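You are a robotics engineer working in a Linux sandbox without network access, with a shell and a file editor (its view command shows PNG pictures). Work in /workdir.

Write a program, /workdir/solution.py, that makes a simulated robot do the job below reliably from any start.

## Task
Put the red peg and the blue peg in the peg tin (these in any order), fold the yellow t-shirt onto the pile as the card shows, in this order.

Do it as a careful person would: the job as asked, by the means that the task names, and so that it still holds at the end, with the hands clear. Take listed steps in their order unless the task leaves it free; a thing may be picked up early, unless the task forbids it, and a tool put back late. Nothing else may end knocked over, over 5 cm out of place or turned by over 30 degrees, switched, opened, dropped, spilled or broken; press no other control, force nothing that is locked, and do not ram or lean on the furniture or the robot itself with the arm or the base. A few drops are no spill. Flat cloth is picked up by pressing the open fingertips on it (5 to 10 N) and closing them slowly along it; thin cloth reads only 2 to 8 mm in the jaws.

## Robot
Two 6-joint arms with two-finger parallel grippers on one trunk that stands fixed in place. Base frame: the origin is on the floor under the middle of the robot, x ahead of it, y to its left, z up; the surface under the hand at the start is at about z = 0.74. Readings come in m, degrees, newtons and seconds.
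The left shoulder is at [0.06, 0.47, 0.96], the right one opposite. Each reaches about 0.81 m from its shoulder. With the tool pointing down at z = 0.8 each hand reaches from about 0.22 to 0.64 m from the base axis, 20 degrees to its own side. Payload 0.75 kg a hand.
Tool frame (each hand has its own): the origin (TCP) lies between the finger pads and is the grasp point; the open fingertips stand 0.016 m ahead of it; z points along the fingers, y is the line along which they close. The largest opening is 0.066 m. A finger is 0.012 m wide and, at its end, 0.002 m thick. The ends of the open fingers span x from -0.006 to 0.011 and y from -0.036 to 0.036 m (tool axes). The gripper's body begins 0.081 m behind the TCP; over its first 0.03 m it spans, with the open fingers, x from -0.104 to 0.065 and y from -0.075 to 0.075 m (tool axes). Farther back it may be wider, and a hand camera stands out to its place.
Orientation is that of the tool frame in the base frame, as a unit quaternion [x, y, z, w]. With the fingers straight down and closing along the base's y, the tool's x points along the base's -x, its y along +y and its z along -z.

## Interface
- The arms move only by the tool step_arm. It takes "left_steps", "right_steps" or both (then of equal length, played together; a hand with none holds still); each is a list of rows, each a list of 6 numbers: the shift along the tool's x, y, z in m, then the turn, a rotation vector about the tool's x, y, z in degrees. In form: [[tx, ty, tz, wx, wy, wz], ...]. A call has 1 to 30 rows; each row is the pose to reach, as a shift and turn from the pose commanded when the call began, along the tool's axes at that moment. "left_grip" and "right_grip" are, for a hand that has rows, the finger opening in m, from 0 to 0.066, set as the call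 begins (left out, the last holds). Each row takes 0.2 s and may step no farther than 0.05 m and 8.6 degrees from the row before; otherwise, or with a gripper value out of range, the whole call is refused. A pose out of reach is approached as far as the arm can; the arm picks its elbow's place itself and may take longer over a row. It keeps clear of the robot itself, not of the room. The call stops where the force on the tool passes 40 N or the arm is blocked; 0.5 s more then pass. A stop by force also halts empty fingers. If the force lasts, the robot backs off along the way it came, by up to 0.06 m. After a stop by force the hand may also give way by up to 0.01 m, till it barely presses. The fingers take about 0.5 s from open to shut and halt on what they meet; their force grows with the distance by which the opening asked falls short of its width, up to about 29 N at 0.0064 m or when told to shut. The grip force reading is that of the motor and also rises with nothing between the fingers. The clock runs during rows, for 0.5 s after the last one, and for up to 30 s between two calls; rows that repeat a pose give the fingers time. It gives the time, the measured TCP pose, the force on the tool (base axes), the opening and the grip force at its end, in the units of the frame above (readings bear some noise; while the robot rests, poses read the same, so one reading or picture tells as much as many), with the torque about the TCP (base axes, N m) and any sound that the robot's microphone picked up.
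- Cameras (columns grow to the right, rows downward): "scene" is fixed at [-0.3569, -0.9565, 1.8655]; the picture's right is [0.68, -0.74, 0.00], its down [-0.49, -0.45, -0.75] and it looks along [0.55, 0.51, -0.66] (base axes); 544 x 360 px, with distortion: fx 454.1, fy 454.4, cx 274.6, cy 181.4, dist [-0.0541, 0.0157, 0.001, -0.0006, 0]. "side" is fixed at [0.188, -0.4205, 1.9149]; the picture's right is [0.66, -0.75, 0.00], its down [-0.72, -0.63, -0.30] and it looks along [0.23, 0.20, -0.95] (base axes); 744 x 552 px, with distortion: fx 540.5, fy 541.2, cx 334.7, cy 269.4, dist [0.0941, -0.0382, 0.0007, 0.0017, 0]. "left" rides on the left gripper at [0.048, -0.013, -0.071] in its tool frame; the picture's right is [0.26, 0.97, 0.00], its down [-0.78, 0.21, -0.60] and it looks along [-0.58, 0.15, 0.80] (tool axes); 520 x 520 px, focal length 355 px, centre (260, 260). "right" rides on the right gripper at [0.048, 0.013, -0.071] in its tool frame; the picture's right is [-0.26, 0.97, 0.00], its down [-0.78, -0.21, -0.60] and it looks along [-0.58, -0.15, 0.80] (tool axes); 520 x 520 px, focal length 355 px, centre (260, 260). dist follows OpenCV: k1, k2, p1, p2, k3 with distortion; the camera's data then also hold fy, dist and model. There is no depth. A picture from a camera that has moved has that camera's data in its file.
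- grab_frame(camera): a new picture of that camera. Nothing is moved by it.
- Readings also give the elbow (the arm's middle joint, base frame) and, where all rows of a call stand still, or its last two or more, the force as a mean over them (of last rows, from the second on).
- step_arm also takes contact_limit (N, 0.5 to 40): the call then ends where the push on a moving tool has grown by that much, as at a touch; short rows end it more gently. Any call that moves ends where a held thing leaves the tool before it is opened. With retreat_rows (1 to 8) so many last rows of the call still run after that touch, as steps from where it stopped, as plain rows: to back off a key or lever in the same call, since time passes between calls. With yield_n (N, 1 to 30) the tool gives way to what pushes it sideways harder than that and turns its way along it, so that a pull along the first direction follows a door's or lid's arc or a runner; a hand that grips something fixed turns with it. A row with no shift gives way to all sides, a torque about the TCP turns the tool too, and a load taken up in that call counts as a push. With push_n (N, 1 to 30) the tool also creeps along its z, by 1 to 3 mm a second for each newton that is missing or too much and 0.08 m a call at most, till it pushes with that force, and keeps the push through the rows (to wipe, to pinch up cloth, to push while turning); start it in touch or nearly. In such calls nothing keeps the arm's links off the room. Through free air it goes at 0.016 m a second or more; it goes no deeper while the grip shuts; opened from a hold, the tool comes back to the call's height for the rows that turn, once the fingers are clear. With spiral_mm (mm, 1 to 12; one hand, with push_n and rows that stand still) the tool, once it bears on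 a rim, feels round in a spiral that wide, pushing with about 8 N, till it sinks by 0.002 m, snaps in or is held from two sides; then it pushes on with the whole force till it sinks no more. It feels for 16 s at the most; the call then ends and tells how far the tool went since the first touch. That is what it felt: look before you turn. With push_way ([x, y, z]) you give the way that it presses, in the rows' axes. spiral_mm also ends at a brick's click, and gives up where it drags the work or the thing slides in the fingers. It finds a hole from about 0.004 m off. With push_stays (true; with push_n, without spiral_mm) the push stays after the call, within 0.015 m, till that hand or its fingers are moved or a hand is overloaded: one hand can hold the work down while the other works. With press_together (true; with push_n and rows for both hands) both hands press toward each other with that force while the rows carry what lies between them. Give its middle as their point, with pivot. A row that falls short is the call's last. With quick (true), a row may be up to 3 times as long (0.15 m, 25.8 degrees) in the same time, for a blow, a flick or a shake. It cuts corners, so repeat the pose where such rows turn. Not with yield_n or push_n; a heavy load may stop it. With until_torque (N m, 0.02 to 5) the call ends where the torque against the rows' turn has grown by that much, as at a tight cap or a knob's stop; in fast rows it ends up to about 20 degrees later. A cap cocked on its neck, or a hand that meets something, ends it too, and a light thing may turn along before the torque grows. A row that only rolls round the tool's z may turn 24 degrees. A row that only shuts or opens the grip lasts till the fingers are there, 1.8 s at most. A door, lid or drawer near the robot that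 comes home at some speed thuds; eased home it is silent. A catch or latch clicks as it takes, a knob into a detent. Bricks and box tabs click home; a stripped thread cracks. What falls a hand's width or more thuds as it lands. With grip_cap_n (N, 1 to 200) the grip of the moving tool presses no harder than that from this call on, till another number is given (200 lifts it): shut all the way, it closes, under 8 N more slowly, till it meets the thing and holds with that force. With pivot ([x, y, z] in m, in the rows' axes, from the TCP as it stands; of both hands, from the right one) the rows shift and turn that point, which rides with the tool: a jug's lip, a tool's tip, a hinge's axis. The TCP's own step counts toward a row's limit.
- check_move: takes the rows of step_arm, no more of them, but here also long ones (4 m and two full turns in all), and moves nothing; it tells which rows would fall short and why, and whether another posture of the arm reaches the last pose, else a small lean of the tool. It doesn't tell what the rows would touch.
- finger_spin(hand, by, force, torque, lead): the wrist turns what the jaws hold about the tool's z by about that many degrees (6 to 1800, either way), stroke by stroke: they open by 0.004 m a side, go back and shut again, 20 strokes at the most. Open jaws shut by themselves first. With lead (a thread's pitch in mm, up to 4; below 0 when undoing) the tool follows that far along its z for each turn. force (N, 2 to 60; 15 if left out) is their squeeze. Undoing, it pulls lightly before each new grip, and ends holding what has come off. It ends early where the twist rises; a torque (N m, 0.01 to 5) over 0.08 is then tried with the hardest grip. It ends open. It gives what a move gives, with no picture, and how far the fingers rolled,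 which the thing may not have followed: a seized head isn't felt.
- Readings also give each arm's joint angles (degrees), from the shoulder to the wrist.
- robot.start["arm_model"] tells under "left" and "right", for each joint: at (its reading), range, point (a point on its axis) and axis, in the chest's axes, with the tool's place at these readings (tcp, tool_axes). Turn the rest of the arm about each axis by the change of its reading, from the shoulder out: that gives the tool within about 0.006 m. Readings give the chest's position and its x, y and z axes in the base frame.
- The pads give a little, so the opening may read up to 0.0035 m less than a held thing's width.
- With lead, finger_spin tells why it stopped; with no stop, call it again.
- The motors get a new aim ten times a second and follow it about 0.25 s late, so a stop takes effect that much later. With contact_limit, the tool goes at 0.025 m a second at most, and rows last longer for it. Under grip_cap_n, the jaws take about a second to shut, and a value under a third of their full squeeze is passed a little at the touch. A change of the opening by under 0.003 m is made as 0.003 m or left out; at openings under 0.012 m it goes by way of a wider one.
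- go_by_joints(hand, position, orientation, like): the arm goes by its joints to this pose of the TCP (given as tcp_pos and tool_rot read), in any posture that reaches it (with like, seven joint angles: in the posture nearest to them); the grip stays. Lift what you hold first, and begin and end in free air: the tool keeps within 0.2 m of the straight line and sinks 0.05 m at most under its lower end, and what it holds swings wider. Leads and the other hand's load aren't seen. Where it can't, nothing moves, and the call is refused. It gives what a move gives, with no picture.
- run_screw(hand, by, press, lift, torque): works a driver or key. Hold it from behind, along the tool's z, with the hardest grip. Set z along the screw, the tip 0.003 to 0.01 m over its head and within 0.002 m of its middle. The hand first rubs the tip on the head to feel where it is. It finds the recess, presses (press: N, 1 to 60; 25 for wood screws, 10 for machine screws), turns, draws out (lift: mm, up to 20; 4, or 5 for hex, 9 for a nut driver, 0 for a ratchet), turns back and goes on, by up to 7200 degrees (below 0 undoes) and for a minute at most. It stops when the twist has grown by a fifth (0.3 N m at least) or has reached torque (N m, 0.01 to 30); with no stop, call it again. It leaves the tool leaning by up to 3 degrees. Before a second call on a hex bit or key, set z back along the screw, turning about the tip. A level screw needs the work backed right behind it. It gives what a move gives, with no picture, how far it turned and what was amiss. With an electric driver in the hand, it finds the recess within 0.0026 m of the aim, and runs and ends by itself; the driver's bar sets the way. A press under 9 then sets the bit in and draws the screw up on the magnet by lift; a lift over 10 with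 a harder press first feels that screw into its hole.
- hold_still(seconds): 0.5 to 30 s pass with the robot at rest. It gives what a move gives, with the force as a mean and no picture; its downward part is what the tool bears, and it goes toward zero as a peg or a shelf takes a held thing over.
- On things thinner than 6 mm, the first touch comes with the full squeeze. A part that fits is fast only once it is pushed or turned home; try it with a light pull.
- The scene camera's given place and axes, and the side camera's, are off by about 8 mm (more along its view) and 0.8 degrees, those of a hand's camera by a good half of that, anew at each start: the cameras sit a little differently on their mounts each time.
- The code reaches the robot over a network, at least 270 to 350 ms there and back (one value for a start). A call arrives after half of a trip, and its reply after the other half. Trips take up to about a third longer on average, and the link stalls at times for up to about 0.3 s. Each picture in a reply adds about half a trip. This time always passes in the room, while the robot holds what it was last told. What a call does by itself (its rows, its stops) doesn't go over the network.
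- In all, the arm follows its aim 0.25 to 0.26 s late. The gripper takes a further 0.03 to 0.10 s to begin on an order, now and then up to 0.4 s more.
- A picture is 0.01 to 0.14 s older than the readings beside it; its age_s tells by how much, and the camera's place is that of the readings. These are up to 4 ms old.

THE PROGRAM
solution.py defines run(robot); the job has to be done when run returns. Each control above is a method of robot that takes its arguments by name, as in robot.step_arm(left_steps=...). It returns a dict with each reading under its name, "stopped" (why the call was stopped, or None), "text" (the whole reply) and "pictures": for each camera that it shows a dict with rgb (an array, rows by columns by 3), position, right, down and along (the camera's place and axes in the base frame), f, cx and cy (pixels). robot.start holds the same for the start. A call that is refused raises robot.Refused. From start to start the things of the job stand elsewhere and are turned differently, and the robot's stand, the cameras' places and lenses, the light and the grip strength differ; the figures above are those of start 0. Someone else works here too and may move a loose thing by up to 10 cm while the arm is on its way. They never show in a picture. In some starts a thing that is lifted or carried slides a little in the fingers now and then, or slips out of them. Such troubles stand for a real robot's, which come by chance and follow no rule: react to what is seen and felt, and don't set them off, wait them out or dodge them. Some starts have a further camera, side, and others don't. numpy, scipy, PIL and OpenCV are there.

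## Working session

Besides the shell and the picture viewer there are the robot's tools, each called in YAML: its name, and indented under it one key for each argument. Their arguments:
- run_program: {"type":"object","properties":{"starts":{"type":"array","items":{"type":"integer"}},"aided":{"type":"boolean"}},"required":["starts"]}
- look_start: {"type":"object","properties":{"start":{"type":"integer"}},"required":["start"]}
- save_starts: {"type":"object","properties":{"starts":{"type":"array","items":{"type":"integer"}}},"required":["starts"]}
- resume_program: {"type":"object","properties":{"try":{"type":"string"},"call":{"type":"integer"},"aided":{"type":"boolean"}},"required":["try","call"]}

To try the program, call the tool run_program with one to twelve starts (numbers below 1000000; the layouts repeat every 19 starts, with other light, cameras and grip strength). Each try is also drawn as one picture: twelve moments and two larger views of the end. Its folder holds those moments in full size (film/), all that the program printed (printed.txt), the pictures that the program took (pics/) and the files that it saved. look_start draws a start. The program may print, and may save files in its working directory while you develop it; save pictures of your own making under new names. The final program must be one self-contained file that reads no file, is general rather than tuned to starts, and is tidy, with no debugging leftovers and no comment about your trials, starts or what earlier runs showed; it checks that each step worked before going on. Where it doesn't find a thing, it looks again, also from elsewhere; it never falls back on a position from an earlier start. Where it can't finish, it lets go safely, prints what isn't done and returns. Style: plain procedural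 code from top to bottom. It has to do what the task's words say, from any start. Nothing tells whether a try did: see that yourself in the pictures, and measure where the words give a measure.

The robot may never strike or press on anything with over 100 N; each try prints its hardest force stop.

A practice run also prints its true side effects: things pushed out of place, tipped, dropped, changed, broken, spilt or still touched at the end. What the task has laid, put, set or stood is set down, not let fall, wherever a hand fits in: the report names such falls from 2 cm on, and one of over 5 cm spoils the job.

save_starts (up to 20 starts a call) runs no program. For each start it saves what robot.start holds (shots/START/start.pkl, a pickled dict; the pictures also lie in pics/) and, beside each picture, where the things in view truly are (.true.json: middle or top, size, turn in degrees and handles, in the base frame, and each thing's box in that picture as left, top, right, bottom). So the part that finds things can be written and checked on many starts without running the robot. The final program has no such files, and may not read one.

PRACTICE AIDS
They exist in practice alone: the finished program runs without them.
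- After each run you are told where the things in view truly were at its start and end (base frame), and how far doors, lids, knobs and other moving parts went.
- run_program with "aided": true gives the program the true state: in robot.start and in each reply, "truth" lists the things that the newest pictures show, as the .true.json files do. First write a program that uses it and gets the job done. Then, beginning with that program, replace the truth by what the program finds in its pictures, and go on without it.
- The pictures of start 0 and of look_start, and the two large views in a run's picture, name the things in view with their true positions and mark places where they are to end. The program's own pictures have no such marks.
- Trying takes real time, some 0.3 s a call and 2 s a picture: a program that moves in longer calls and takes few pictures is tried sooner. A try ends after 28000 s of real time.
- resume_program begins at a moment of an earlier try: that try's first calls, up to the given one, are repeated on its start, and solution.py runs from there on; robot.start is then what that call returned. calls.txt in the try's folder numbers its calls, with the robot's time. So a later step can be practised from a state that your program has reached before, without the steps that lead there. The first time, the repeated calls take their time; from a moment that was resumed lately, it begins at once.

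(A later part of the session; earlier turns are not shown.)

```bash
cd /workdir && ls && wc -l src/*.py var/*.py && cat src/e_shirt.py
```

```text
apex.py
build.sh
cstat.py
exp
fin.py
os_.py
pics
pt.py
rp.py
runs
shots
show.py
show2.py
solution.py
src
start0
sv.py
t1.py
t10.py
t11.py
t12.py
t13.py
t2.py
t3.py
t4.py
t5.py
t6.py
t7.py
t8.py
t9.py
tools.py
v
var
   37 src/a_head.py
  269 src/b_see.py
  155 src/c_move.py
  119 src/d_pegs.py
  306 src/e_shirt.py
   64 src/z_dev.py
   23 var/common.py
   65 var/v1.py
   77 var/v2.py
   87 var/v3.py
    9 var/v4.py
 1211 total


# ---------------------------------------------------------------- shirt

OPT = dict(F=0.086, cv=0.022, hem_end=0.348, ht=6, dist=0.39, h=0.15, over=0.10, a1=42, follow=0.7, extra=0.008, du=0.0, lead=0.19)


def on(pose, u, v, height=0.0):
    """The base point over a place given in a pose's frame."""
    return at_height(to_base(pose, (u, v)), TABLE + height)


def way(heading):
    return at_height(unit(heading), 0)


def arc(start, end, first, last, rise, count):
    """Fingertip poses along a half ellipse from one point to another."""
    shares = np.linspace(0, 1, count + 1)[1:]
    return [tips_at(start + (end - start) * (1 - np.cos(np.pi * s)) / 2 + UP * rise * np.sin(np.pi * s),
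                    between(first, last, (1 - np.cos(np.pi * s)) / 2)) for s in shares]


def holds_cloth():
    return gap("right") > 0.0012


def let_go(shift, opening):
    """Opens the right hand a little and brushes the fingers off the cloth."""
    position, orientation = aim("right")
    move("right", [(position, orientation), (position + shift, orientation)], step=0.011, grip=opening)
    position, orientation = aim("right")
    move("right", [(position + UP * 0.03, orientation)], step=0.03)


def survey(pose, u, distance):
    return look("right", on(pose, u, 0), distance, pose[2] + 8)


def close_edge(edge, outward, orientation, z):
    """Looks at an edge of the cloth from just over it and gives where it really is."""
    view = hover("right", edge - 0.015 * way(outward), orientation, 0.065)
    offset = edge_offset(view, edge, outward, z)
    return edge if offset is None else edge + offset * way(outward)


def pinch_edge(edge, inward, orientation, opening, follow, stages):
    """With one finger on the table just outside an edge and one on the cloth, scoops up all its layers.

    While the fingers close, the hand follows the inner one by this share.  Gives the point where they meet.
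    """
    across = orientation[:, 1] * -np.sign(orientation[:, 1] @ inward)

    def outer_tip(width):
        return edge + inward * ((opening - width) * -(across @ inward) * follow - 0.01)

    def stance(width, offset):
        return tips_at(outer_tip(width) - across * width / 2 + offset, orientation)

    move("right", [stance(opening, UP * 0.03)], grip=opening)
    offset = press(*stance(opening, 0), 7)
    for width in opening * np.array(stages):
        move("right", [stance(width, offset)], step=0.02, grip=width)
    move("right", [stance(0.006, offset)], step=0.02, grip=0.0, hold=2)
    return outer_tip(0.006)


def pinch_flat(grip, inward, orientation):
    """Lays the open fingertips astride a flat edge, sweeps the outer one in to `grip` and pinches there."""
    position = tips_at(grip - 0.02 * inward, orientation)[0]
    move("right", [(position + UP * 0.03, orientation)], grip=0.04)
    offset = press(position, orientation, 6)
    move("right", [(position + offset + 0.02 * inward, orientation)], step=0.007, hold=1)
    move("right", [], grip=0.0, hold=3)
    if not holds_cloth():
        let_go(UP * 0.02, 0.04)
        return False
    return True


def slide(pose, goal, u, v, height):
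    """Lays the open fingertips on the cloth at (u, v) and slides it over the table from one pose to another."""
    start, end = on(pose, u, v, height), on(goal, u, v, height)
    first, last = upright("right", [start, start + UP * 0.05], pose[2]), upright("right", [end], goal[2])
    travel("right", *tips_at(start + UP * 0.045, first))
    move("right", [tips_at(start, first)], step=0.012)
    end = end + 0.008 * (end - start) / max(np.linalg.norm(end - start), 0.02)
    move("right", [tips_at(end, last)], step=0.02, hold=1)
    move("right", [tips_at(end + UP * 0.045, last)], step=0.025)


def over_sleeve(shirt, side):
    """A close view of a sleeve.  side: 1 left, -1 right."""
    heading = shirt[2] + SLEEVE_ANGLE * side
    point = on(shirt, *SLEEVE_GRIP * [1, side]) + 0.02 * way(heading + 90 * side) - 0.03 * way(heading)
    return hover("right", point, upright("right", [point + UP * 0.1], heading), 0.1)


def locate_shirt():
    """Finds the open shirt, and calibrates the right wrist on it."""
    for spot in ((0.42, -0.25), (0.45, -0.1), (0.45, -0.4), (0.55, -0.25)):
        shirt = find_shirt(look("right", at_height(spot, TABLE), 0.5, 12))
        if shirt is None:
            continue
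        close = over_sleeve(shirt, -1)
        near = find_sleeve(close, shirt, -1)
        if near is None:
            continue
        left = look("right", on(near, 0.26, 0.19), 0.3)
        above = survey(near, 0.2, 0.48)
        far = find_shirt(above)
        if far is not None:
            return calibrate([above, close, left], far, near, "yellow", SHIRT, TABLE + 0.002)
    return None


def locate_pile():
    """Finds the pile from above, then from nearer."""
    for spot in ((0.44, -0.66), (0.44, -0.52), (0.5, -0.8), (0.58, -0.6)):
        pile = find_pile(look("right", at_height(spot, TABLE), 0.42))
        if pile is not None:
            pile = find_pile(look("right", at_height(pile, PILE_TOP), 0.3, pile[2] + 5))
        if pile is not None:
            return pile
    return None


def fold_corner(shirt, side):
    """Takes a corner of the hem to just beyond the shirt's middle."""
    inward = way(shirt[2] - 90 * side)
    edge = on(shirt, 0.035, 0.167 * side)
    first = upright("right", [edge + UP * z + inward * d for z in (-0.01, 0.06) for d in (0, 0.03)], shirt[2])
    for _ in range(3):
        grip = close_edge(edge, shirt[2] + 90 * side, first, TABLE + 0.002) + 0.025 * inward
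        if pinch_flat(grip, inward, first):
            end = grip + (0.167 - 0.05 + OPT["cv"]) * inward + UP * 0.015
            move("right", arc(grip + UP * 0.006, end, first, upright("right", [end + 0.03 * inward], shirt[2]), 0.03, 6), step=0.02)
            held = holds_cloth()
            let_go(0.03 * inward + UP * 0.004, 0.02)
            return held
    return False


def fold_sleeve(shirt, side):
    """Lays a sleeve, which has swung toward the hem with its corner, on the shirt's middle."""
    seen = turned(shirt, NECK * [1, side], 17 * side)
    for _ in range(3):
        found = find_sleeve(over_sleeve(seen, side), seen, side, range(-18, 19, 3))
        if found is None:
            continue
        seen = found
        heading = seen[2] + SLEEVE_ANGLE * side
        grip, inward = on(seen, *SLEEVE_GRIP * [1, side]), way(heading - 90 * side)
        first = upright("right", [grip - UP * 0.015 - inward * d for d in (0, 0.02)], heading)
        if pinch_flat(grip, inward, first):
            reach = SLEEVE_GRIP[1] - OPT["F"]
            end = on(shirt, SLEEVE_GRIP[0] - 0.005, (OPT["F"] - reach + 0.02) * side, 0.017)
            beyond, brush = end + 0.008 * way(shirt[2]) + UP * 0.007, 0.03 * way(shirt[2] - 90 * side) + UP * 0.004
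            last = upright("right", [beyond, end + brush], shirt[2] - SLEEVE_ANGLE * side)
            move("right", arc(grip + UP * 0.008, beyond, first, last, 0.4 * reach, 8) + [tips_at(end, last)], step=0.02)
            held = holds_cloth()
            let_go(brush, 0.02)
            return held
    return False


def working_place(shirt, pile):
    """Where the half folded shirt should lie so that its left sleeve and its hem are within reach."""
    goal = shirt.copy()
    goal[0] = max(goal[0], 0.235)
    corners = to_base(pile, FOLDED)
    while (np.linalg.norm(to_base(goal, SLEEVE_GRIP) - SHOULDER["right"][:2]) > 0.645
           and to_own(goal, corners)[:, 1].max() < -0.15):
        goal[1] -= 0.005
    return goal


def fold_hem_up(strip, length):
    """Pinches the hem's middle and takes it in a high arc to the shoulders."""
    hem, along = on(strip, -length / 2, 0, 0.001), way(strip[2])
    for _ in range(3):
        hem = close_edge(hem, strip[2] + 180, upright("right", [hem + 0.015 * along + UP * 0.065], strip[2], -90), TABLE + 0.004)
        first = upright("right", [hem + 0.012 * along], strip[2], -90, OPT["ht"])
        grip = pinch_edge(hem, along, first, 0.05, 0.8, [0.5])
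        if gap("right") > 0.002:
            break
        let_go(UP * 0.02, 0.05)
    else:
        return False
    end = hem + along * (OPT["hem_end"] + 0.025) - (grip - hem) + UP * 0.03
    last = upright("right", [end + 0.03 * along], strip[2], -90)
    move("right", arc(grip + UP * 0.007, end, first, last, 0.19, 10), step=0.03)
    held = holds_cloth()
    let_go(0.03 * along + UP * 0.008, 0.025)
    return held


def turning_place(pile, table_edge):
    """Where the folded shirt should lie before it is turned over: square with the pile, on its left."""
    goal = np.array([*to_base(pile, (0, OPT["dist"])), pile[2]])
    goal[0] += max(0.0, table_edge - to_base(goal, FOLDED)[:, 0].min())
    return goal


def turning_path(packet, width, depth, pile, tilt):
    """Tool poses that stand the folded shirt up on its right edge and draw it, turned over, onto the pile."""
    span = width - depth
    stops = [(packet, -width / 2 + span * np.cos(a), 0.005 + OPT["h"] * np.sin(a), -20 + 30 * a / (np.pi / 2))
             for a in np.radians([0, 20, 40, 60, 75, 90])]
    stops += [(pile, v, z, OPT["a1"] * share) for v, z, share in OPT["via"]]
    stops += [(pile, depth - width / 2 - OPT["extra"], 0.06, OPT["a1"]), (pile, -width / 2 - OPT["extra"] - 0.015, 0.07, OPT["a1"])]
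    return [tips_at(on(pose, OPT["du"], v, z), leaning(facing(pose[2], tilt), pose[2] + 90, lean)) for pose, v, z, lean in stops]


def turn_onto_pile(packet, width, pile):
    """Pinches the folded shirt's left edge, swings it up and over, and lays it down across the pile."""
    for tilt in range(0, 41, 2):
        path = turning_path(packet, width, 0.028, pile, tilt)
        if all(feasible("right", *pose) for pose in path):
            break
    first, inward = path[0][1], way(packet[2] - 90)
    for _ in range(3):
        edge = close_edge(on(packet, OPT["du"], width / 2, 0.001), packet[2] + 90, first, TABLE + 0.008)
        grip = pinch_edge(edge, inward, first, OPEN, OPT["follow"], [0.66, 0.36])
        if gap("right") > 0.004:
            break
        let_go(UP * 0.02, OPEN)
    else:
        return False
    packet = np.array([*(edge + inward * width / 2)[:2], packet[2]])
    path = turning_path(packet, width, (grip - edge) @ inward, pile, tilt)
    move("right", path[1:-1], step=0.03)
    held = holds_cloth()
    let_go(path[-1][0] - path[-2][0], 0.035)
    return held


def fold_shirt():
    """Gives None when the shirt lies folded on the pile, else what is amiss."""
    shirt = locate_shirt()
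    if shirt is None:
        return "the t-shirt was not found"
    pile = locate_pile()
    if pile is None:
        return "the pile was not found"
    table_edge = shirt[0] - 0.02

    if not (fold_corner(shirt, -1) and fold_sleeve(shirt, -1)):
        return "the right side could not be folded in"
    for attempt in range(3):
        shirt = find_shirt(survey(shirt, 0.19, 0.48), -0.04)
        if shirt is None:
            return "the t-shirt lost its shape in the first fold"
        goal = working_place(shirt, pile)
        if np.linalg.norm(goal[:2] - shirt[:2]) < 0.025 or attempt == 2:
            break
        slide(shirt, goal, 0.24, -0.04, -0.002)
        shirt = goal
    if not (fold_corner(shirt, 1) and fold_sleeve(shirt, 1)):
        return "the left side could not be folded in"

    strip = np.array([*to_base(shirt, (0.22, 0)), shirt[2]])
    for attempt in range(3):
        found = measure_cloth(survey(strip, -0.03, 0.48), TABLE + 0.006, strip)
        if found is None:
            return "the t-shirt was lost from sight"
        strip, size, _ = found
        short = 0.258 - on(strip, -size[0] / 2, 0)[0]
        if short < 0.006 or attempt == 2:
            break
        slide(strip, strip + [short, 0, 0], 0, 0, 0.0)
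    if not fold_hem_up(strip, size[0]):
        return "the hem could not be held"

    packet = np.array([*to_base(strip, (0.11, 0)), strip[2]])
    goal = turning_place(pile, table_edge)
    for attempt in range(3):
        found = measure_cloth(survey(packet, 0, 0.36), TABLE + 0.012, packet)
        if found is None:
            return "the t-shirt was lost from sight"
        packet, size, _ = found
        if (np.linalg.norm(goal[:2] - packet[:2]) < 0.03 and abs(goal[2] - packet[2]) < 10) or attempt == 2:
            break
        slide(packet, goal, 0, 0, 0.006)
        packet = goal
    pile = find_pile(look("right", at_height(pile, PILE_TOP), 0.3, pile[2] + 5))
    if pile is None:
        pile = locate_pile()
    if not turn_onto_pile(packet, size[1], pile):
        return "the folded t-shirt could not be held"
    found = measure_cloth(look("right", at_height(pile, PILE_TOP), 0.36, pile[2] + 5), PILE_TOP + 0.012, pile)
    return None


def run(robot):
    state.clear()
    state.update(robot=robot, reply=robot.start)
    for hand in SHOULDER:
        state[hand] = reading(hand)
    travel("right", np.array([0.36, -0.45, 1.08]), facing(0))
    for colour in put_pegs_in_tin():
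        print("Not done: the", colour, "peg is not in the tin.")
    travel("left", np.array([0.33, 0.4, 1.05]), facing(0))
    problem = fold_shirt()
    if problem:
        print("Not done:", problem + ".")
```

```bash
cd /workdir && cat src/a_head.py src/c_move.py
```

```text
"""Puts two pegs in their tin, then folds a t-shirt onto a pile.

The left hand does the pegs and the right hand the shirt.  Everything is found with the hand
cameras: first from above, then from close by just before the fingers touch it.
"""
import cv2
import numpy as np
from scipy.optimize import least_squares
from scipy.spatial.transform import Rotation

TABLE = 0.74
UP = np.array([0.0, 0.0, 1.0])
OPEN = 0.066
TIP = 0.016                                     # the fingertips stand this far ahead of the TCP
SHOULDER = {"left": np.array([0.06, 0.47, 0.96]), "right": np.array([0.06, -0.47, 0.96])}
MIRROR = {"left": -1, "right": 1}

# Outlines in each thing's own frame.  For garments the first axis runs from hem to collar.
HALF_SHIRT = [(0.0, 0.168), (0.262, 0.168), (0.249, 0.21), (0.342, 0.262), (0.415, 0.14),
              (0.435, 0.075), (0.45, 0.06), (0.435, 0.0)]
SHIRT = np.array(HALF_SHIRT + [(u, -v) for u, v in HALF_SHIRT[-2::-1]])
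NECK = np.array([0.44, 0.06])                   # the left end of the collar
SLEEVE_GRIP = np.array([0.317, 0.209])          # the place pinched on the left sleeve
SLEEVE_ANGLE = 27.3
HALF_FOLDED = [(-0.108, 0.0), (-0.105, 0.075), (-0.093, 0.085), (0.0, 0.089), (0.093, 0.089), (0.098, 0.064),
               (0.11, 0.052), (0.098, 0.02)]
FOLDED = np.array(HALF_FOLDED + [(u, -v) for u, v in HALF_FOLDED[:0:-1]])
TIN = np.array([(0.07, 0.035), (-0.07, 0.035), (-0.07, -0.035), (0.07, -0.035)])
TIN_RIM = TABLE + 0.035
PEG_TOP = TABLE + 0.016
PILE_TOP = TABLE + 0.042

# The open fingers in the right hand's picture, tip corner first; the left hand's is its mirror image.
FINGERS = [np.array([(141, 222), (155, 248), (103, 580), (-60, 580), (-60, 326)]),
           np.array([(378, 165), (381, 198), (580, 560), (580, 179)])]

state = {}


# ---------------------------------------------------------------- arms

def facing(heading, tilt=0.0, roll=0.0):
    """Fingers down, closing across the heading; tilt swings their tips toward the heading."""
    return (Rotation.from_euler("ZY", [heading, -tilt], degrees=True).as_matrix() @ np.diag([-1.0, 1, -1])
            @ Rotation.from_euler("z", roll, degrees=True).as_matrix())


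def leaning(orientation, direction, angle):
    """The same orientation with the fingertips swung toward a direction."""
    return Rotation.from_rotvec(np.radians(angle) * at_height(unit(direction - 90), 0)).as_matrix() @ orientation


def between(first, second, share):
    return first @ Rotation.from_rotvec(Rotation.from_matrix(first.T @ second).as_rotvec() * share).as_matrix()


def tips_at(point, orientation):
    """The tool's pose that puts the middle between its fingertips at a point."""
    return np.asarray(point, float) - TIP * orientation[:, 2], orientation


def as_read(hand, position, orientation):
    return position, wrist_error(hand, position, orientation).T @ orientation


def joint_angles(hand, position, orientation):
    """Shoulder, elbow and wrist pitch for a pose as it is read."""
    upper, fore = 0.3059, 0.3
    wrist = position - 0.2 * orientation[:, 2] - SHOULDER[hand]
    radius = np.hypot(wrist[0], wrist[1])
    elbow = np.arccos(np.clip((wrist @ wrist - upper ** 2 - fore ** 2) / (2 * upper * fore), -1, 1))
    shoulder = np.arctan2(radius, wrist[2]) - np.arctan2(fore * np.sin(elbow), upper + fore * np.cos(elbow))
    forearm = at_height(wrist[:2] / radius * np.sin(shoulder + elbow), np.cos(shoulder + elbow))
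    return np.degrees([shoulder, elbow, np.arccos(forearm @ orientation[:, 2])]) + [-11.3, 11.3, 0]


def feasible(hand, position, orientation):
    """Whether the arm reaches a pose with the gripper's body clear of the robot's stand."""
    read = as_read(hand, position, orientation)[1]
    shoulder, elbow, wrist = joint_angles(hand, position, read)
    corners = np.array([(x, y, -0.081) for x in (-0.104, 0.065) for y in (-0.075, 0.075)])
    body = np.concatenate([corners @ orientation.T, corners @ read.T]) + position
    return shoulder < 68 and elbow > 21 and wrist < 122 and bool(np.all((body[:, 0] > 0.175) | (body[:, 2] > 0.92)))


def upright(hand, points, heading, roll=0.0, tilt=0.0):
    """The orientation at a heading, as near to a tilt as may be, with which the fingertips reach all the points."""
    choices = [facing(heading, tilt + change, roll) for change in sorted(range(-20, 46), key=abs)]
    return next((c for c in choices if all(feasible(hand, *tips_at(p, c)) for p in points)), choices[0])


def reading(hand):
    reply = state["reply"]
    return np.array(reply[hand + "_tcp_pos"]), Rotation.from_quat(reply[hand + "_tool_rot"]).as_matrix()


def aim(hand):
    """The pose last commanded."""
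    position, orientation = state[hand]
    return position, wrist_error(hand, position, orientation) @ orientation


def gap(hand):
    return state["reply"][hand + "_finger_gap"]


def move(hand, poses, step=0.045, grip=None, hold=0):
    """Takes the tool through poses, slowly where its joints have far to go.  Tells whether it got there."""
    rows = [state[hand]]
    for pose in poses:
        (p0, r0), (p1, r1) = rows[-1], as_read(hand, *pose)
        shares = np.linspace(0, 1, 21)
        joints = np.array([joint_angles(hand, p0 + (p1 - p0) * s, between(r0, r1, s)) for s in shares])
        least = max(np.linalg.norm(p1 - p0) / step, np.degrees(Rotation.from_matrix(r0.T @ r1).magnitude()) / 8.4) / 20
        cost = np.concatenate([[0], np.cumsum(np.maximum(np.abs(np.diff(joints[:, :2], axis=0)).max(1) / 8, least + 1e-9))])
        count = max(1, int(np.ceil(cost[-1] - 1e-6)))
        rows += [(p0 + (p1 - p0) * s, between(r0, r1, s))
                 for s in np.interp(np.linspace(0, cost[-1], count + 1)[1:], cost, shares)]
    rows = (rows[1:] or rows) + rows[-1:] * hold
    for first in range(0, len(rows), 30):
        p0, r0 = state[hand]
        order = {hand + "_steps": [[*(r0.T @ (p - p0)).tolist(),
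                                    *Rotation.from_matrix(r0.T @ r).as_rotvec(degrees=True).tolist()]
                                   for p, r in rows[first:first + 30]]}
        if grip is not None:
            order[hand + "_grip"] = float(grip)
        reply = state["reply"] = state["robot"].step_arm(**order)
        if reply["stopped"] or "out of reach" in reply["text"]:
            state[hand] = reading(hand)
            return False
        state[hand] = rows[first:first + 30][-1]
    return True


def travel(hand, position, orientation, grip=OPEN):
    """Goes to a pose by a way that stays well over the table and what is on it."""
    here, turned = aim(hand)
    safe = TABLE + 0.12
    way = []
    if np.linalg.norm((position - here)[:2]) > 0.05 or position[2] > safe:
        if here[2] < safe - 0.01:
            way.append((at_height(here[:2] - 0.02 * unit(bearing(here - SHOULDER[hand])), safe), turned))
        if position[2] < safe - 0.01:
            way.append((at_height(position, safe), orientation))
    if not move(hand, way + [(position, orientation)], grip=grip):
        move(hand, [(position, orientation)], step=0.025, grip=grip)


def lag(hand):
    """How far the tool is short of its command, sideways."""
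    return at_height(state[hand][0] - reading(hand)[0], 0)


def press(position, orientation, force):
    """Lowers the right hand, coming from just above, till it presses with this force at about this pose.

    Gives the offset from that pose that it is then aiming at.
    """
    softness = np.sum((position - SHOULDER["right"])[:2] ** 2) / 210
    move("right", [(position + UP * 0.012, orientation)], step=0.012)
    idle = state["reply"]["right_force"][2]
    offset = 0.7 * lag("right") - UP * 0.6 * force * softness
    for _ in range(8):
        move("right", [(position + offset, orientation)], step=0.006)
        missing = force - max(state["reply"]["right_force"][2] - idle, 0)
        if missing < 2:
            break
        offset = offset - UP * np.clip(missing * softness, 0.002, 0.008)
    return aim("right")[0] - position


def take_picture(hand):
    reply = state["reply"] = {**state["reply"], **state["robot"].grab_frame(camera=hand)}
    return make_view(hand, reply["pictures"][hand], *reading(hand))


def look(hand, point, distance, heading=None):
    """Aims the hand's camera at a point, as nearly from above as the arm allows, and takes a picture."""
    heading = bearing(point - SHOULDER[hand]) if heading is None else heading
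    offset = np.array([0.048 - 0.44 * distance, (0.013 - 0.115 * distance) * MIRROR[hand], 0.89 * distance - 0.071])
    for tilt in range(-20, 50, 3):
        orientation = facing(heading, tilt)
        if feasible(hand, point - orientation @ offset, orientation):
            break
    travel(hand, point - orientation @ offset, orientation)
    return take_picture(hand)


def hover(hand, point, orientation, height=0.06):
    """Holds the open fingertips over a point and takes a picture."""
    travel(hand, *tips_at(point + UP * height, orientation))
    return take_picture(hand)
```

```bash
cd /workdir && cat src/b_see.py src/d_pegs.py
```

```text
# ---------------------------------------------------------------- plane geometry

def unit(angle):
    return np.array([np.cos(np.radians(angle)), np.sin(np.radians(angle))])


def wrap(angle, period=360.0):
    return (angle + period / 2) % period - period / 2


def bearing(vector):
    return float(np.degrees(np.arctan2(vector[1], vector[0])))


def to_base(pose, points):
    """Base x, y of points given in the frame of a pose (x, y, heading)."""
    return np.asarray(pose[:2]) + np.asarray(points, float) @ np.array([unit(pose[2]), unit(pose[2] + 90)])


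def to_own(pose, points):
    return (np.asarray(points, float)[..., :2] - pose[:2]) @ np.array([unit(pose[2]), unit(pose[2] + 90)]).T


def turned(pose, point, angle):
    """A pose turned about a point of its own frame."""
    return np.array([*(to_base(pose, point) - to_base((0, 0, pose[2] + angle), point)), pose[2] + angle])


def at_height(xy, z):
    return np.array([xy[0], xy[1], z])


# ---------------------------------------------------------------- pictures

def finger_outlines(hand):
    return [f if hand == "right" else f * [-1, 1] + [519, 0] for f in FINGERS]


def locate_fingers(hand, grey):
    """Pixel shift of each dark fingertip from its nominal place, from all pictures taken so far."""
    state.setdefault(hand + "_greys", []).append(grey)
    mean = np.mean(state[hand + "_greys"], 0)
    shifts = []
    for outline in finger_outlines(hand):
        col, row = outline[0]
        shape = cv2.fillPoly(np.zeros((121, 121), np.float32), [(outline - outline[0] + 60).astype(np.int32)], 1)
        edge = cv2.GaussianBlur(shape, (0, 0), 4) - cv2.GaussianBlur(shape, (0, 0), 1)
        match = cv2.matchTemplate(mean[row - 105:row + 106, col - 105:col + 106], edge - edge.mean(), cv2.TM_CCORR)
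        _, best, _, place = cv2.minMaxLoc(match)
        shifts.append(np.array(place) - 45 if best > 0.1 * np.abs(edge).sum() else None)
    return None if any(s is None for s in shifts) else shifts


def wrist_error(hand, position, orientation):
    """The turn from the tool's orientation as it is read to the true one."""
    along = orientation[:, 2]
    across = at_height(unit(bearing(position - 0.2 * along - SHOULDER[hand]) + 90), 0)
    turn = np.radians(state.get(hand + "_error", np.zeros(3))) @ np.array([across, np.cross(across, along), along])
    return Rotation.from_rotvec(turn).as_matrix()


def make_view(hand, picture, position, orientation):
    """A picture with its camera's place corrected by where the fingertips show, and its colour classes."""
    view = {"hand": hand, "tool": (position, orientation), "f": picture["f"], "centre": np.array([picture["cx"], picture["cy"]]),
            "axes": np.array([picture["right"], picture["down"], picture["along"]], float),
            "position": np.array(picture["position"], float), "rgb": picture["rgb"]}
    red, green, blue = cv2.split(cv2.GaussianBlur(picture["rgb"].astype(np.float32), (0, 0), 1.0) + 4)
    view["grey"] = np.log(red + green + blue)
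    shifts = locate_fingers(hand, view["grey"])
    outlines = finger_outlines(hand)
    if shifts is not None:
        rows, moved = [], []
        for outline, shift, depth in zip(outlines, shifts, (0.1012, 0.0912)):
            x, y = (outline[0] + shift - view["centre"]) / view["f"]
            rows += [(-1, 0, x), (0, -1, y)]
            moved += list(shift * depth / view["f"])
        view["position"] += np.linalg.lstsq(np.array(rows), np.array(moved), rcond=None)[0] @ view["axes"]
        outlines = [o + s for o, s in zip(outlines, shifts)]
    free = np.ones(picture["rgb"].shape[:2], np.uint8)
    for outline in outlines:
        cv2.fillPoly(free, [outline.astype(np.int32)], 0)
    free = cv2.erode(free, np.ones((17, 17) if shifts is not None else (61, 61), np.uint8))
    warm, gold = np.log(red / green), np.log(green / blue)
    lit = np.maximum(np.maximum(red, green), blue) > 30
    view["free"] = free.astype(np.float32)
    for name, mask in (("yellow", lit & (gold - 0.7 * warm > 0.4) & (warm > -0.02) & (gold > 0.5)),
                       ("red", lit & (warm > 0.55) & (warm - gold > 0.4)),
                       ("blue", lit & (warm + gold < -0.08) & (gold < 0)),
                       ("cool", lit & (warm + gold < 0.15)),
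                       ("green", (warm < 0.1) & (gold > 0) & (red < 190) & (gold - warm > 0.06) & (gold < 0.6))):
        view[name] = np.where(mask, 1, -1).astype(np.float32) * view["free"]
    return view


def sample(view, layer, points, z):
    """A layer of the picture at base points x, y on the height z; 0 where it doesn't show them."""
    tcp, turn = view["tool"][0], wrist_error(view["hand"], *view["tool"])
    points = np.concatenate([points, np.full(points.shape[:-1] + (1,), z)], -1)
    rays = ((points - tcp) @ turn + tcp - view["position"]) @ view["axes"].T
    pixels = (view["centre"] - 0.5 + view["f"] * rays[..., :2] / np.maximum(rays[..., 2:], 1e-3)).astype(np.float32)
    return cv2.remap(view[layer], np.clip(pixels, -9, 9999), None, cv2.INTER_LINEAR)


def plane(pose, reach, step):
    """A grid of base points around a pose, along its axes, and the same in its own frame."""
    reach = np.broadcast_to(reach, 2)
    own = np.stack(np.meshgrid(*[np.arange(-round(r / step), round(r / step) + 1) * step for r in reach],
                               indexing="ij"), -1)
    return to_base(pose, own), own


def search_outline(view, layer, outline, z, guess, shift, turns, step, left_of=-1.0):
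    """Best pose of an outline within `shift` of a guess, turned by one of `turns`.

    Only its part left of `left_of` counts.  Also gives how well the picture agrees with it (-1 to 1)
    and the share of it that the picture shows.
    """
    margin = 0.02
    half = np.round((np.abs(outline).max(0) + margin) / step).astype(int)
    inside = np.zeros(2 * half + 1, np.uint8)
    cv2.fillPoly(inside, [np.round((outline / step + half)[:, ::-1] * 16).astype(np.int32)], 1, shift=4)
    around = cv2.distanceTransform(1 - inside, cv2.DIST_L2, 3) < margin / step
    shape = np.where(inside > 0, 1, -1.0 * around).astype(np.float32)
    shape[:, (np.arange(shape.shape[1]) - half[1]) * step < left_of] = 0
    best = None
    for heading in guess[2] + np.array(turns, float):
        points, _ = plane((guess[0], guess[1], heading), (half + round(shift / step)) * step, step)
        seen = sample(view, layer, points, z)
        agree = cv2.matchTemplate(seen, shape, cv2.TM_CCORR)
        shown = cv2.matchTemplate(np.abs(seen), np.abs(shape), cv2.TM_CCORR)
        _, score, _, (col, row) = cv2.minMaxLoc(agree - (0.5 if shift > 0.05 else 0.9) * shown)
        if best is None or score > best[0]:
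            best = (score, np.array([*points[row + half[0], col + half[1]], heading]), agree[row, col], shown[row, col])
    return best[1], best[2] / max(best[3], 1), best[3] / np.abs(shape).sum()


def fit_outline(views, layer, outline, z, pose, left_of=-1.0, may_turn=True, wrists=([],)):
    """Pulls an outline from a nearby pose onto the edges in the views.

    With first guesses `wrists`, the wrist's error (pitch, side, roll) is fitted along with it and kept.
    """
    edge = np.concatenate([np.linspace(a, b, int(np.linalg.norm(b - a) / 0.004) + 2)[:-1]
                           for a, b in zip(outline, np.roll(outline, -1, 0))])
    edge = edge[edge[:, 1] > left_of]
    for view in views:
        mask = (view[layer] > 0).astype(np.uint8)
        view["distance"] = cv2.distanceTransform(mask, cv2.DIST_L2, 5) - cv2.distanceTransform(1 - mask, cv2.DIST_L2, 5)
        view["clear"] = cv2.erode(view["free"], np.ones((9, 9)), borderValue=0)

    def posed(values):
        if len(values) > 3:
            state[views[0]["hand"] + "_error"] = values[3:]
        return pose + values[:3] * [0.01, 0.01, may_turn]

    def misfit(values):
        points = to_base(posed(values), edge)[None]
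        return np.concatenate([sample(v, "distance", points, z)[0] * (sample(v, "clear", points, z)[0] > 0.99)
                               * (v["position"][2] - z) / 0.4 for v in views] + [0.3 * values])

    def slopes(values):
        return np.stack([misfit(values + d) - misfit(values - d) for d in 0.1 * np.eye(len(values))], 1) / 0.2

    fits = []
    for wrist in wrists:
        rough = least_squares(misfit, np.append(np.zeros(3), wrist), slopes, loss="cauchy", f_scale=8, max_nfev=30)
        fits.append(least_squares(misfit, rough.x, slopes, loss="cauchy", f_scale=2, max_nfev=30))
    return posed(min(fits, key=lambda fit: fit.cost).x)


def calibrate(views, far, near, layer, outline, z):
    """Finds the wrist's error from an outline that seems to lie at `far` in the first view, from high up,
    and at `near` in the second, from close by.  Gives its true pose.
    """
    hand, high, low = views[0]["hand"], views[0]["tool"][0], views[1]["tool"][0]
    lean = np.degrees((far - near)[:2] / (high[2] - low[2]))
    azimuth = bearing(high - SHOULDER[hand])
    wrist = state.get(hand + "_error", np.zeros(3)) + [lean @ unit(azimuth), lean @ unit(azimuth + 90), 0]
    guesses = [wrist] + [wrist * [0.5, 1, 1] + [0, 0, roll] for roll in (-4, 4)]
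    return fit_outline(views, layer, outline, z, near, wrists=guesses)


def blobs(view, layer, z, centre, reach, step=0.002):
    """The connected patches of one colour around a place, as arrays of base points, largest first."""
    points, _ = plane((centre[0], centre[1], 0), reach, step)
    mask = cv2.morphologyEx((sample(view, layer, points, z) > 0).astype(np.uint8), cv2.MORPH_OPEN, np.ones((3, 3)))
    count, labels = cv2.connectedComponents(mask)
    return sorted((points[labels == k] for k in range(1, count)), key=len, reverse=True)


def find_shirt(view, left_of=-1.0):
    """Pose of the open shirt or of its left part (middle of the hem, heading to the collar), or None."""
    pose = search_outline(view, "yellow", SHIRT, TABLE, (0.3, -0.25, 0), 0.3, range(-40, 41, 5), 0.006, left_of)[0]
    pose, agree, shown = search_outline(view, "yellow", SHIRT, TABLE, pose, 0.05, range(-16, 17, 2), 0.004, left_of)
    return fit_outline([view], "yellow", SHIRT, TABLE + 0.002, pose, left_of) if agree > 0.75 and shown > 0.45 else None


def find_sleeve(view, shirt, side, turns=(0,)):
    """The pose of a shirt whose sleeve would lie as it does in a close view, or None."""
    fits = [search_outline(view, "yellow", SHIRT, TABLE + 0.002, turned(shirt, SLEEVE_GRIP * [1, side], angle), 0.05, [0], 0.002)
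            for angle in turns]
    pose, agree, _ = max(fits, key=lambda fit: fit[1])
    return fit_outline([view], "yellow", SHIRT, TABLE + 0.002, pose, may_turn=len(turns) > 1) if agree > 0.8 else None


def measure_cloth(view, z, guess):
    """The rectangle round the yellow cloth near a pose: its middle and heading, its size, and the cloth's points."""
    view["printed"] = np.maximum(view["yellow"], view["red"])
    patches = blobs(view, "printed", z, guess, 0.32)
    if not patches or len(patches[0]) < 3000:
        return None
    best = None
    for heading in guess[2] + np.arange(-30, 30.1, 0.5):
        low, high = np.percentile(to_own(np.array([0, 0, heading]), patches[0]), (1, 99), axis=0)
        if best is None or np.prod(high - low) < np.prod(best[1]):
            best = np.array([*to_base((0, 0, heading), (low + high) / 2), heading]), high - low
    return best[0], best[1] / 0.98, patches[0]


def edge_offset(view, point, outward, z):
    """How far beyond a point, in the direction `outward`, the yellow cloth ends; None if that doesn't show."""
    points, own = plane((point[0], point[1], outward), (0.045, 0.015), 0.001)
    profile = sample(view, "yellow", points, z).mean(1)
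    end = int(np.argmax(np.cumsum(profile)))
    return own[end, 0, 0] if profile[:end].sum() > 5 and profile[end:].sum() < -5 else None


def find_pile(view):
    """Pose of the folded shirt on top of the pile (middle, heading to the collar), or None."""
    z = PILE_TOP - 0.008
    pose = search_outline(view, "cool", FOLDED, z, (0.45, -0.6, 0), 0.35, range(-90, 90, 6), 0.006)[0]
    turns = [half + turn for half in (0, 180) for turn in range(-6, 7)]
    pose, agree, shown = search_outline(view, "cool", FOLDED, z, pose, 0.02, turns, 0.002)
    pose[2] = wrap(pose[2])
    return fit_outline([view], "cool", FOLDED, z, pose) if agree > 0.7 and shown > 0.5 else None


def find_tin(view, near, reach):
    """Pose of the tin's rim, or None."""
    pose = search_outline(view, "green", TIN, TIN_RIM, (near[0], near[1], 0), reach, range(0, 180, 8), 0.004)[0]
    pose, agree, shown = search_outline(view, "green", TIN, TIN_RIM, pose, 0.012, range(-8, 9), 0.001)
    return pose if agree > 0.5 and shown > 0.45 else None


def find_peg(view, colour, near, reach):
    """Pose of a peg (middle, heading to its head) found by its coloured head and its two legs, or None."""
    z = PEG_TOP - 0.003
    heads = [b for b in blobs(view, colour, z, near, reach, 0.001) if 250 < len(b) < 1500]
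    if not heads:
        return None
    head = heads[0]
    middle = head.mean(0)
    axis = bearing(np.linalg.eigh(np.cov(head.T))[1][:, 1])
    across = np.arange(-12, 13) * 0.001
    legs = np.cos(np.pi * (np.abs(across) - 0.004) / 0.004) * (np.abs(across) < 0.009)
    legs -= legs.mean()
    best = None
    for heading in [axis + half + turn for half in (0, 180) for turn in range(-16, 17, 2)]:
        points, _ = plane((*(middle - 0.043 * unit(heading)), heading), (0.02, 0.015), 0.001)
        shown = sample(view, "free", points, z).min(1) > 0.99
        if shown.sum() > 12:
            profile = np.median(sample(view, "grey", points, z)[shown], 0)
            score = np.correlate(profile, legs).max()
            if best is None or score > best[0]:
                best = (score, heading)
    if best is None or best[0] < 1.0:
        return None
    return np.array([*(middle - 0.027 * unit(best[1])), best[1]])


# ---------------------------------------------------------------- pegs

PEG_AREA = ((0.44, 0.12), (0.25, 0.36))         # middle and half size of the left hand's part of the table
PEG_LOOKOUTS = [(0.38, 0.15), (0.36, 0.0), (0.38, 0.28), (0.33, -0.1), (0.52, 0.1), (0.3, 0.1), (0.52, 0.3)]


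def grip_over(point, axis, like=None):
    """An orientation of the left hand that closes across an axis at a point; None if out of reach."""
    outward = bearing(point - SHOULDER["left"])
    middle = outward if like is None else outward + np.clip(wrap(like - outward), -60, 60)
    heading = middle + wrap(axis - middle, 180)
    for angle in range(0, 31, 3):
        for direction in (outward, 180):
            orientation = leaning(facing(heading), direction, angle)
            if all(feasible("left", *tips_at(point + UP * z, orientation)) for z in (-0.004, 0.07)):
                return orientation
    return None


def heading_of(orientation):
    return bearing(orientation[:, 1]) - 90


def locate_tin(hint=None):
    """Finds the tin from above, then from close by.  Gives its pose and the close view, or None."""
    for spot in ([] if hint is None else [hint[:2]]) + PEG_LOOKOUTS:
        tin = find_tin(look("left", at_height(spot, TABLE), 0.4), PEG_AREA[0], 0.33)
        for _ in range(3):
            orientation = None if tin is None else grip_over(at_height(tin, TIN_RIM), tin[2])
            if orientation is None:
                break
            view = hover("left", at_height(tin[:2] + 0.035 * orientation[:2, 0], TIN_RIM), orientation, 0.07)
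            before, tin = tin, find_tin(view, tin, 0.12)
            if tin is not None and np.linalg.norm(tin[:2] - before[:2]) < 0.025:
                return tin, view
    return None


def in_tin(view, colour, tin):
    return any(len(head) > 60 and np.all(np.abs(to_own(tin, head.mean(0))) < (0.066, 0.033))
               for head in blobs(view, colour, PEG_TOP + 0.002, tin, 0.1, 0.001))


def locate_peg(colour, hint=None):
    """Finds a peg from above, then from just over it.  Gives its pose, or None."""
    for spot in ([] if hint is None else [hint[:2]]) + PEG_LOOKOUTS:
        peg = find_peg(look("left", at_height(spot, TABLE), 0.38), colour, *PEG_AREA)
        for _ in range(3):
            orientation = None if peg is None else grip_over(at_height(peg, TABLE), peg[2])
            if orientation is None:
                break
            view = hover("left", at_height(peg[:2] + 0.025 * unit(heading_of(orientation) + 180), TABLE), orientation, 0.065)
            before, peg = peg, find_peg(view, colour, peg, 0.15)
            if peg is not None and np.linalg.norm(peg[:2] - before[:2]) < 0.02:
                return peg
    return None


def lower_to(point, orientation, grip=None):
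    """Brings the left hand's fingertips down to a point, allowing for how the arm trails its command."""
    move("left", [tips_at(point + UP * 0.04, orientation)], step=0.03, grip=grip)
    trail = state["left"][0] - reading("left")[0]
    move("left", [tips_at(point + UP * 0.02 + 0.7 * trail, orientation)], step=0.015)
    trail = 0.3 * trail + 0.7 * (state["left"][0] - reading("left")[0])
    move("left", [tips_at(point + trail, orientation)], step=0.01)


def holds_peg():
    return 0.008 < gap("left") < 0.022


def carry_peg(peg, tin, side):
    """Takes a peg by its middle and lays it along one side of the tin.  Gives the place where that ended."""
    grasp = grip_over(at_height(peg, TABLE), peg[2], heading_of(aim("left")[1]))
    if grasp is None:
        return peg
    lower_to(at_height(peg, TABLE + 0.003), grasp, grip=0.042)
    move("left", [], grip=0.0, hold=2)
    slot = at_height(to_base(tin, (0, 0.011 * side)), TABLE + 0.009)
    release = grip_over(slot, tin[2], heading_of(grasp))
    if holds_peg() and release is not None:
        dip = 0.045 * abs((release @ grasp.T @ at_height(unit(peg[2]), 0))[2])
        high = TIN_RIM + 0.032 + dip
        move("left", [tips_at(at_height(peg, high), grasp)], step=0.02)
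        if holds_peg():
            move("left", [tips_at(at_height(slot, high), release)], step=0.03)
        if holds_peg():
            lower_to(slot + UP * dip, release)
            move("left", [], grip=gap("left") + 0.011, hold=1)
    position, orientation = reading("left")[0], aim("left")[1]
    move("left", [(position - lag("left") + UP * 0.07, orientation)], step=0.02, grip=max(gap("left"), 0.025))
    return position


def put_pegs_in_tin():
    """Gives the colours of the pegs that are not seen in the tin at the end."""
    missing, tin, hints = ["red", "blue"], None, {}
    for attempt in range(9):
        found = locate_tin(tin)
        if found is None:
            break
        tin, view = found
        if attempt == 0:
            above = look("left", at_height(tin, TABLE), 0.42)
            seeming = find_tin(above, tin, 0.08)
            if seeming is not None:
                tin = calibrate([above, view], seeming, tin, "green", TIN, TIN_RIM)
        missing = [colour for colour in ("red", "blue") if not in_tin(view, colour, tin)]
        if not missing or attempt == 8:
            break
        colour = missing[attempt // 3 % len(missing)]
        peg = locate_peg(colour, hints.get(colour))
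        if peg is not None:
            others = blobs(view, "blue" if colour == "red" else "red", PEG_TOP, tin, 0.06, 0.001)
            side = -np.sign(to_own(tin, others[0].mean(0))[1]) if others and len(missing) == 1 else 1
            hints[colour] = carry_peg(peg, tin, side)
    return missing
```

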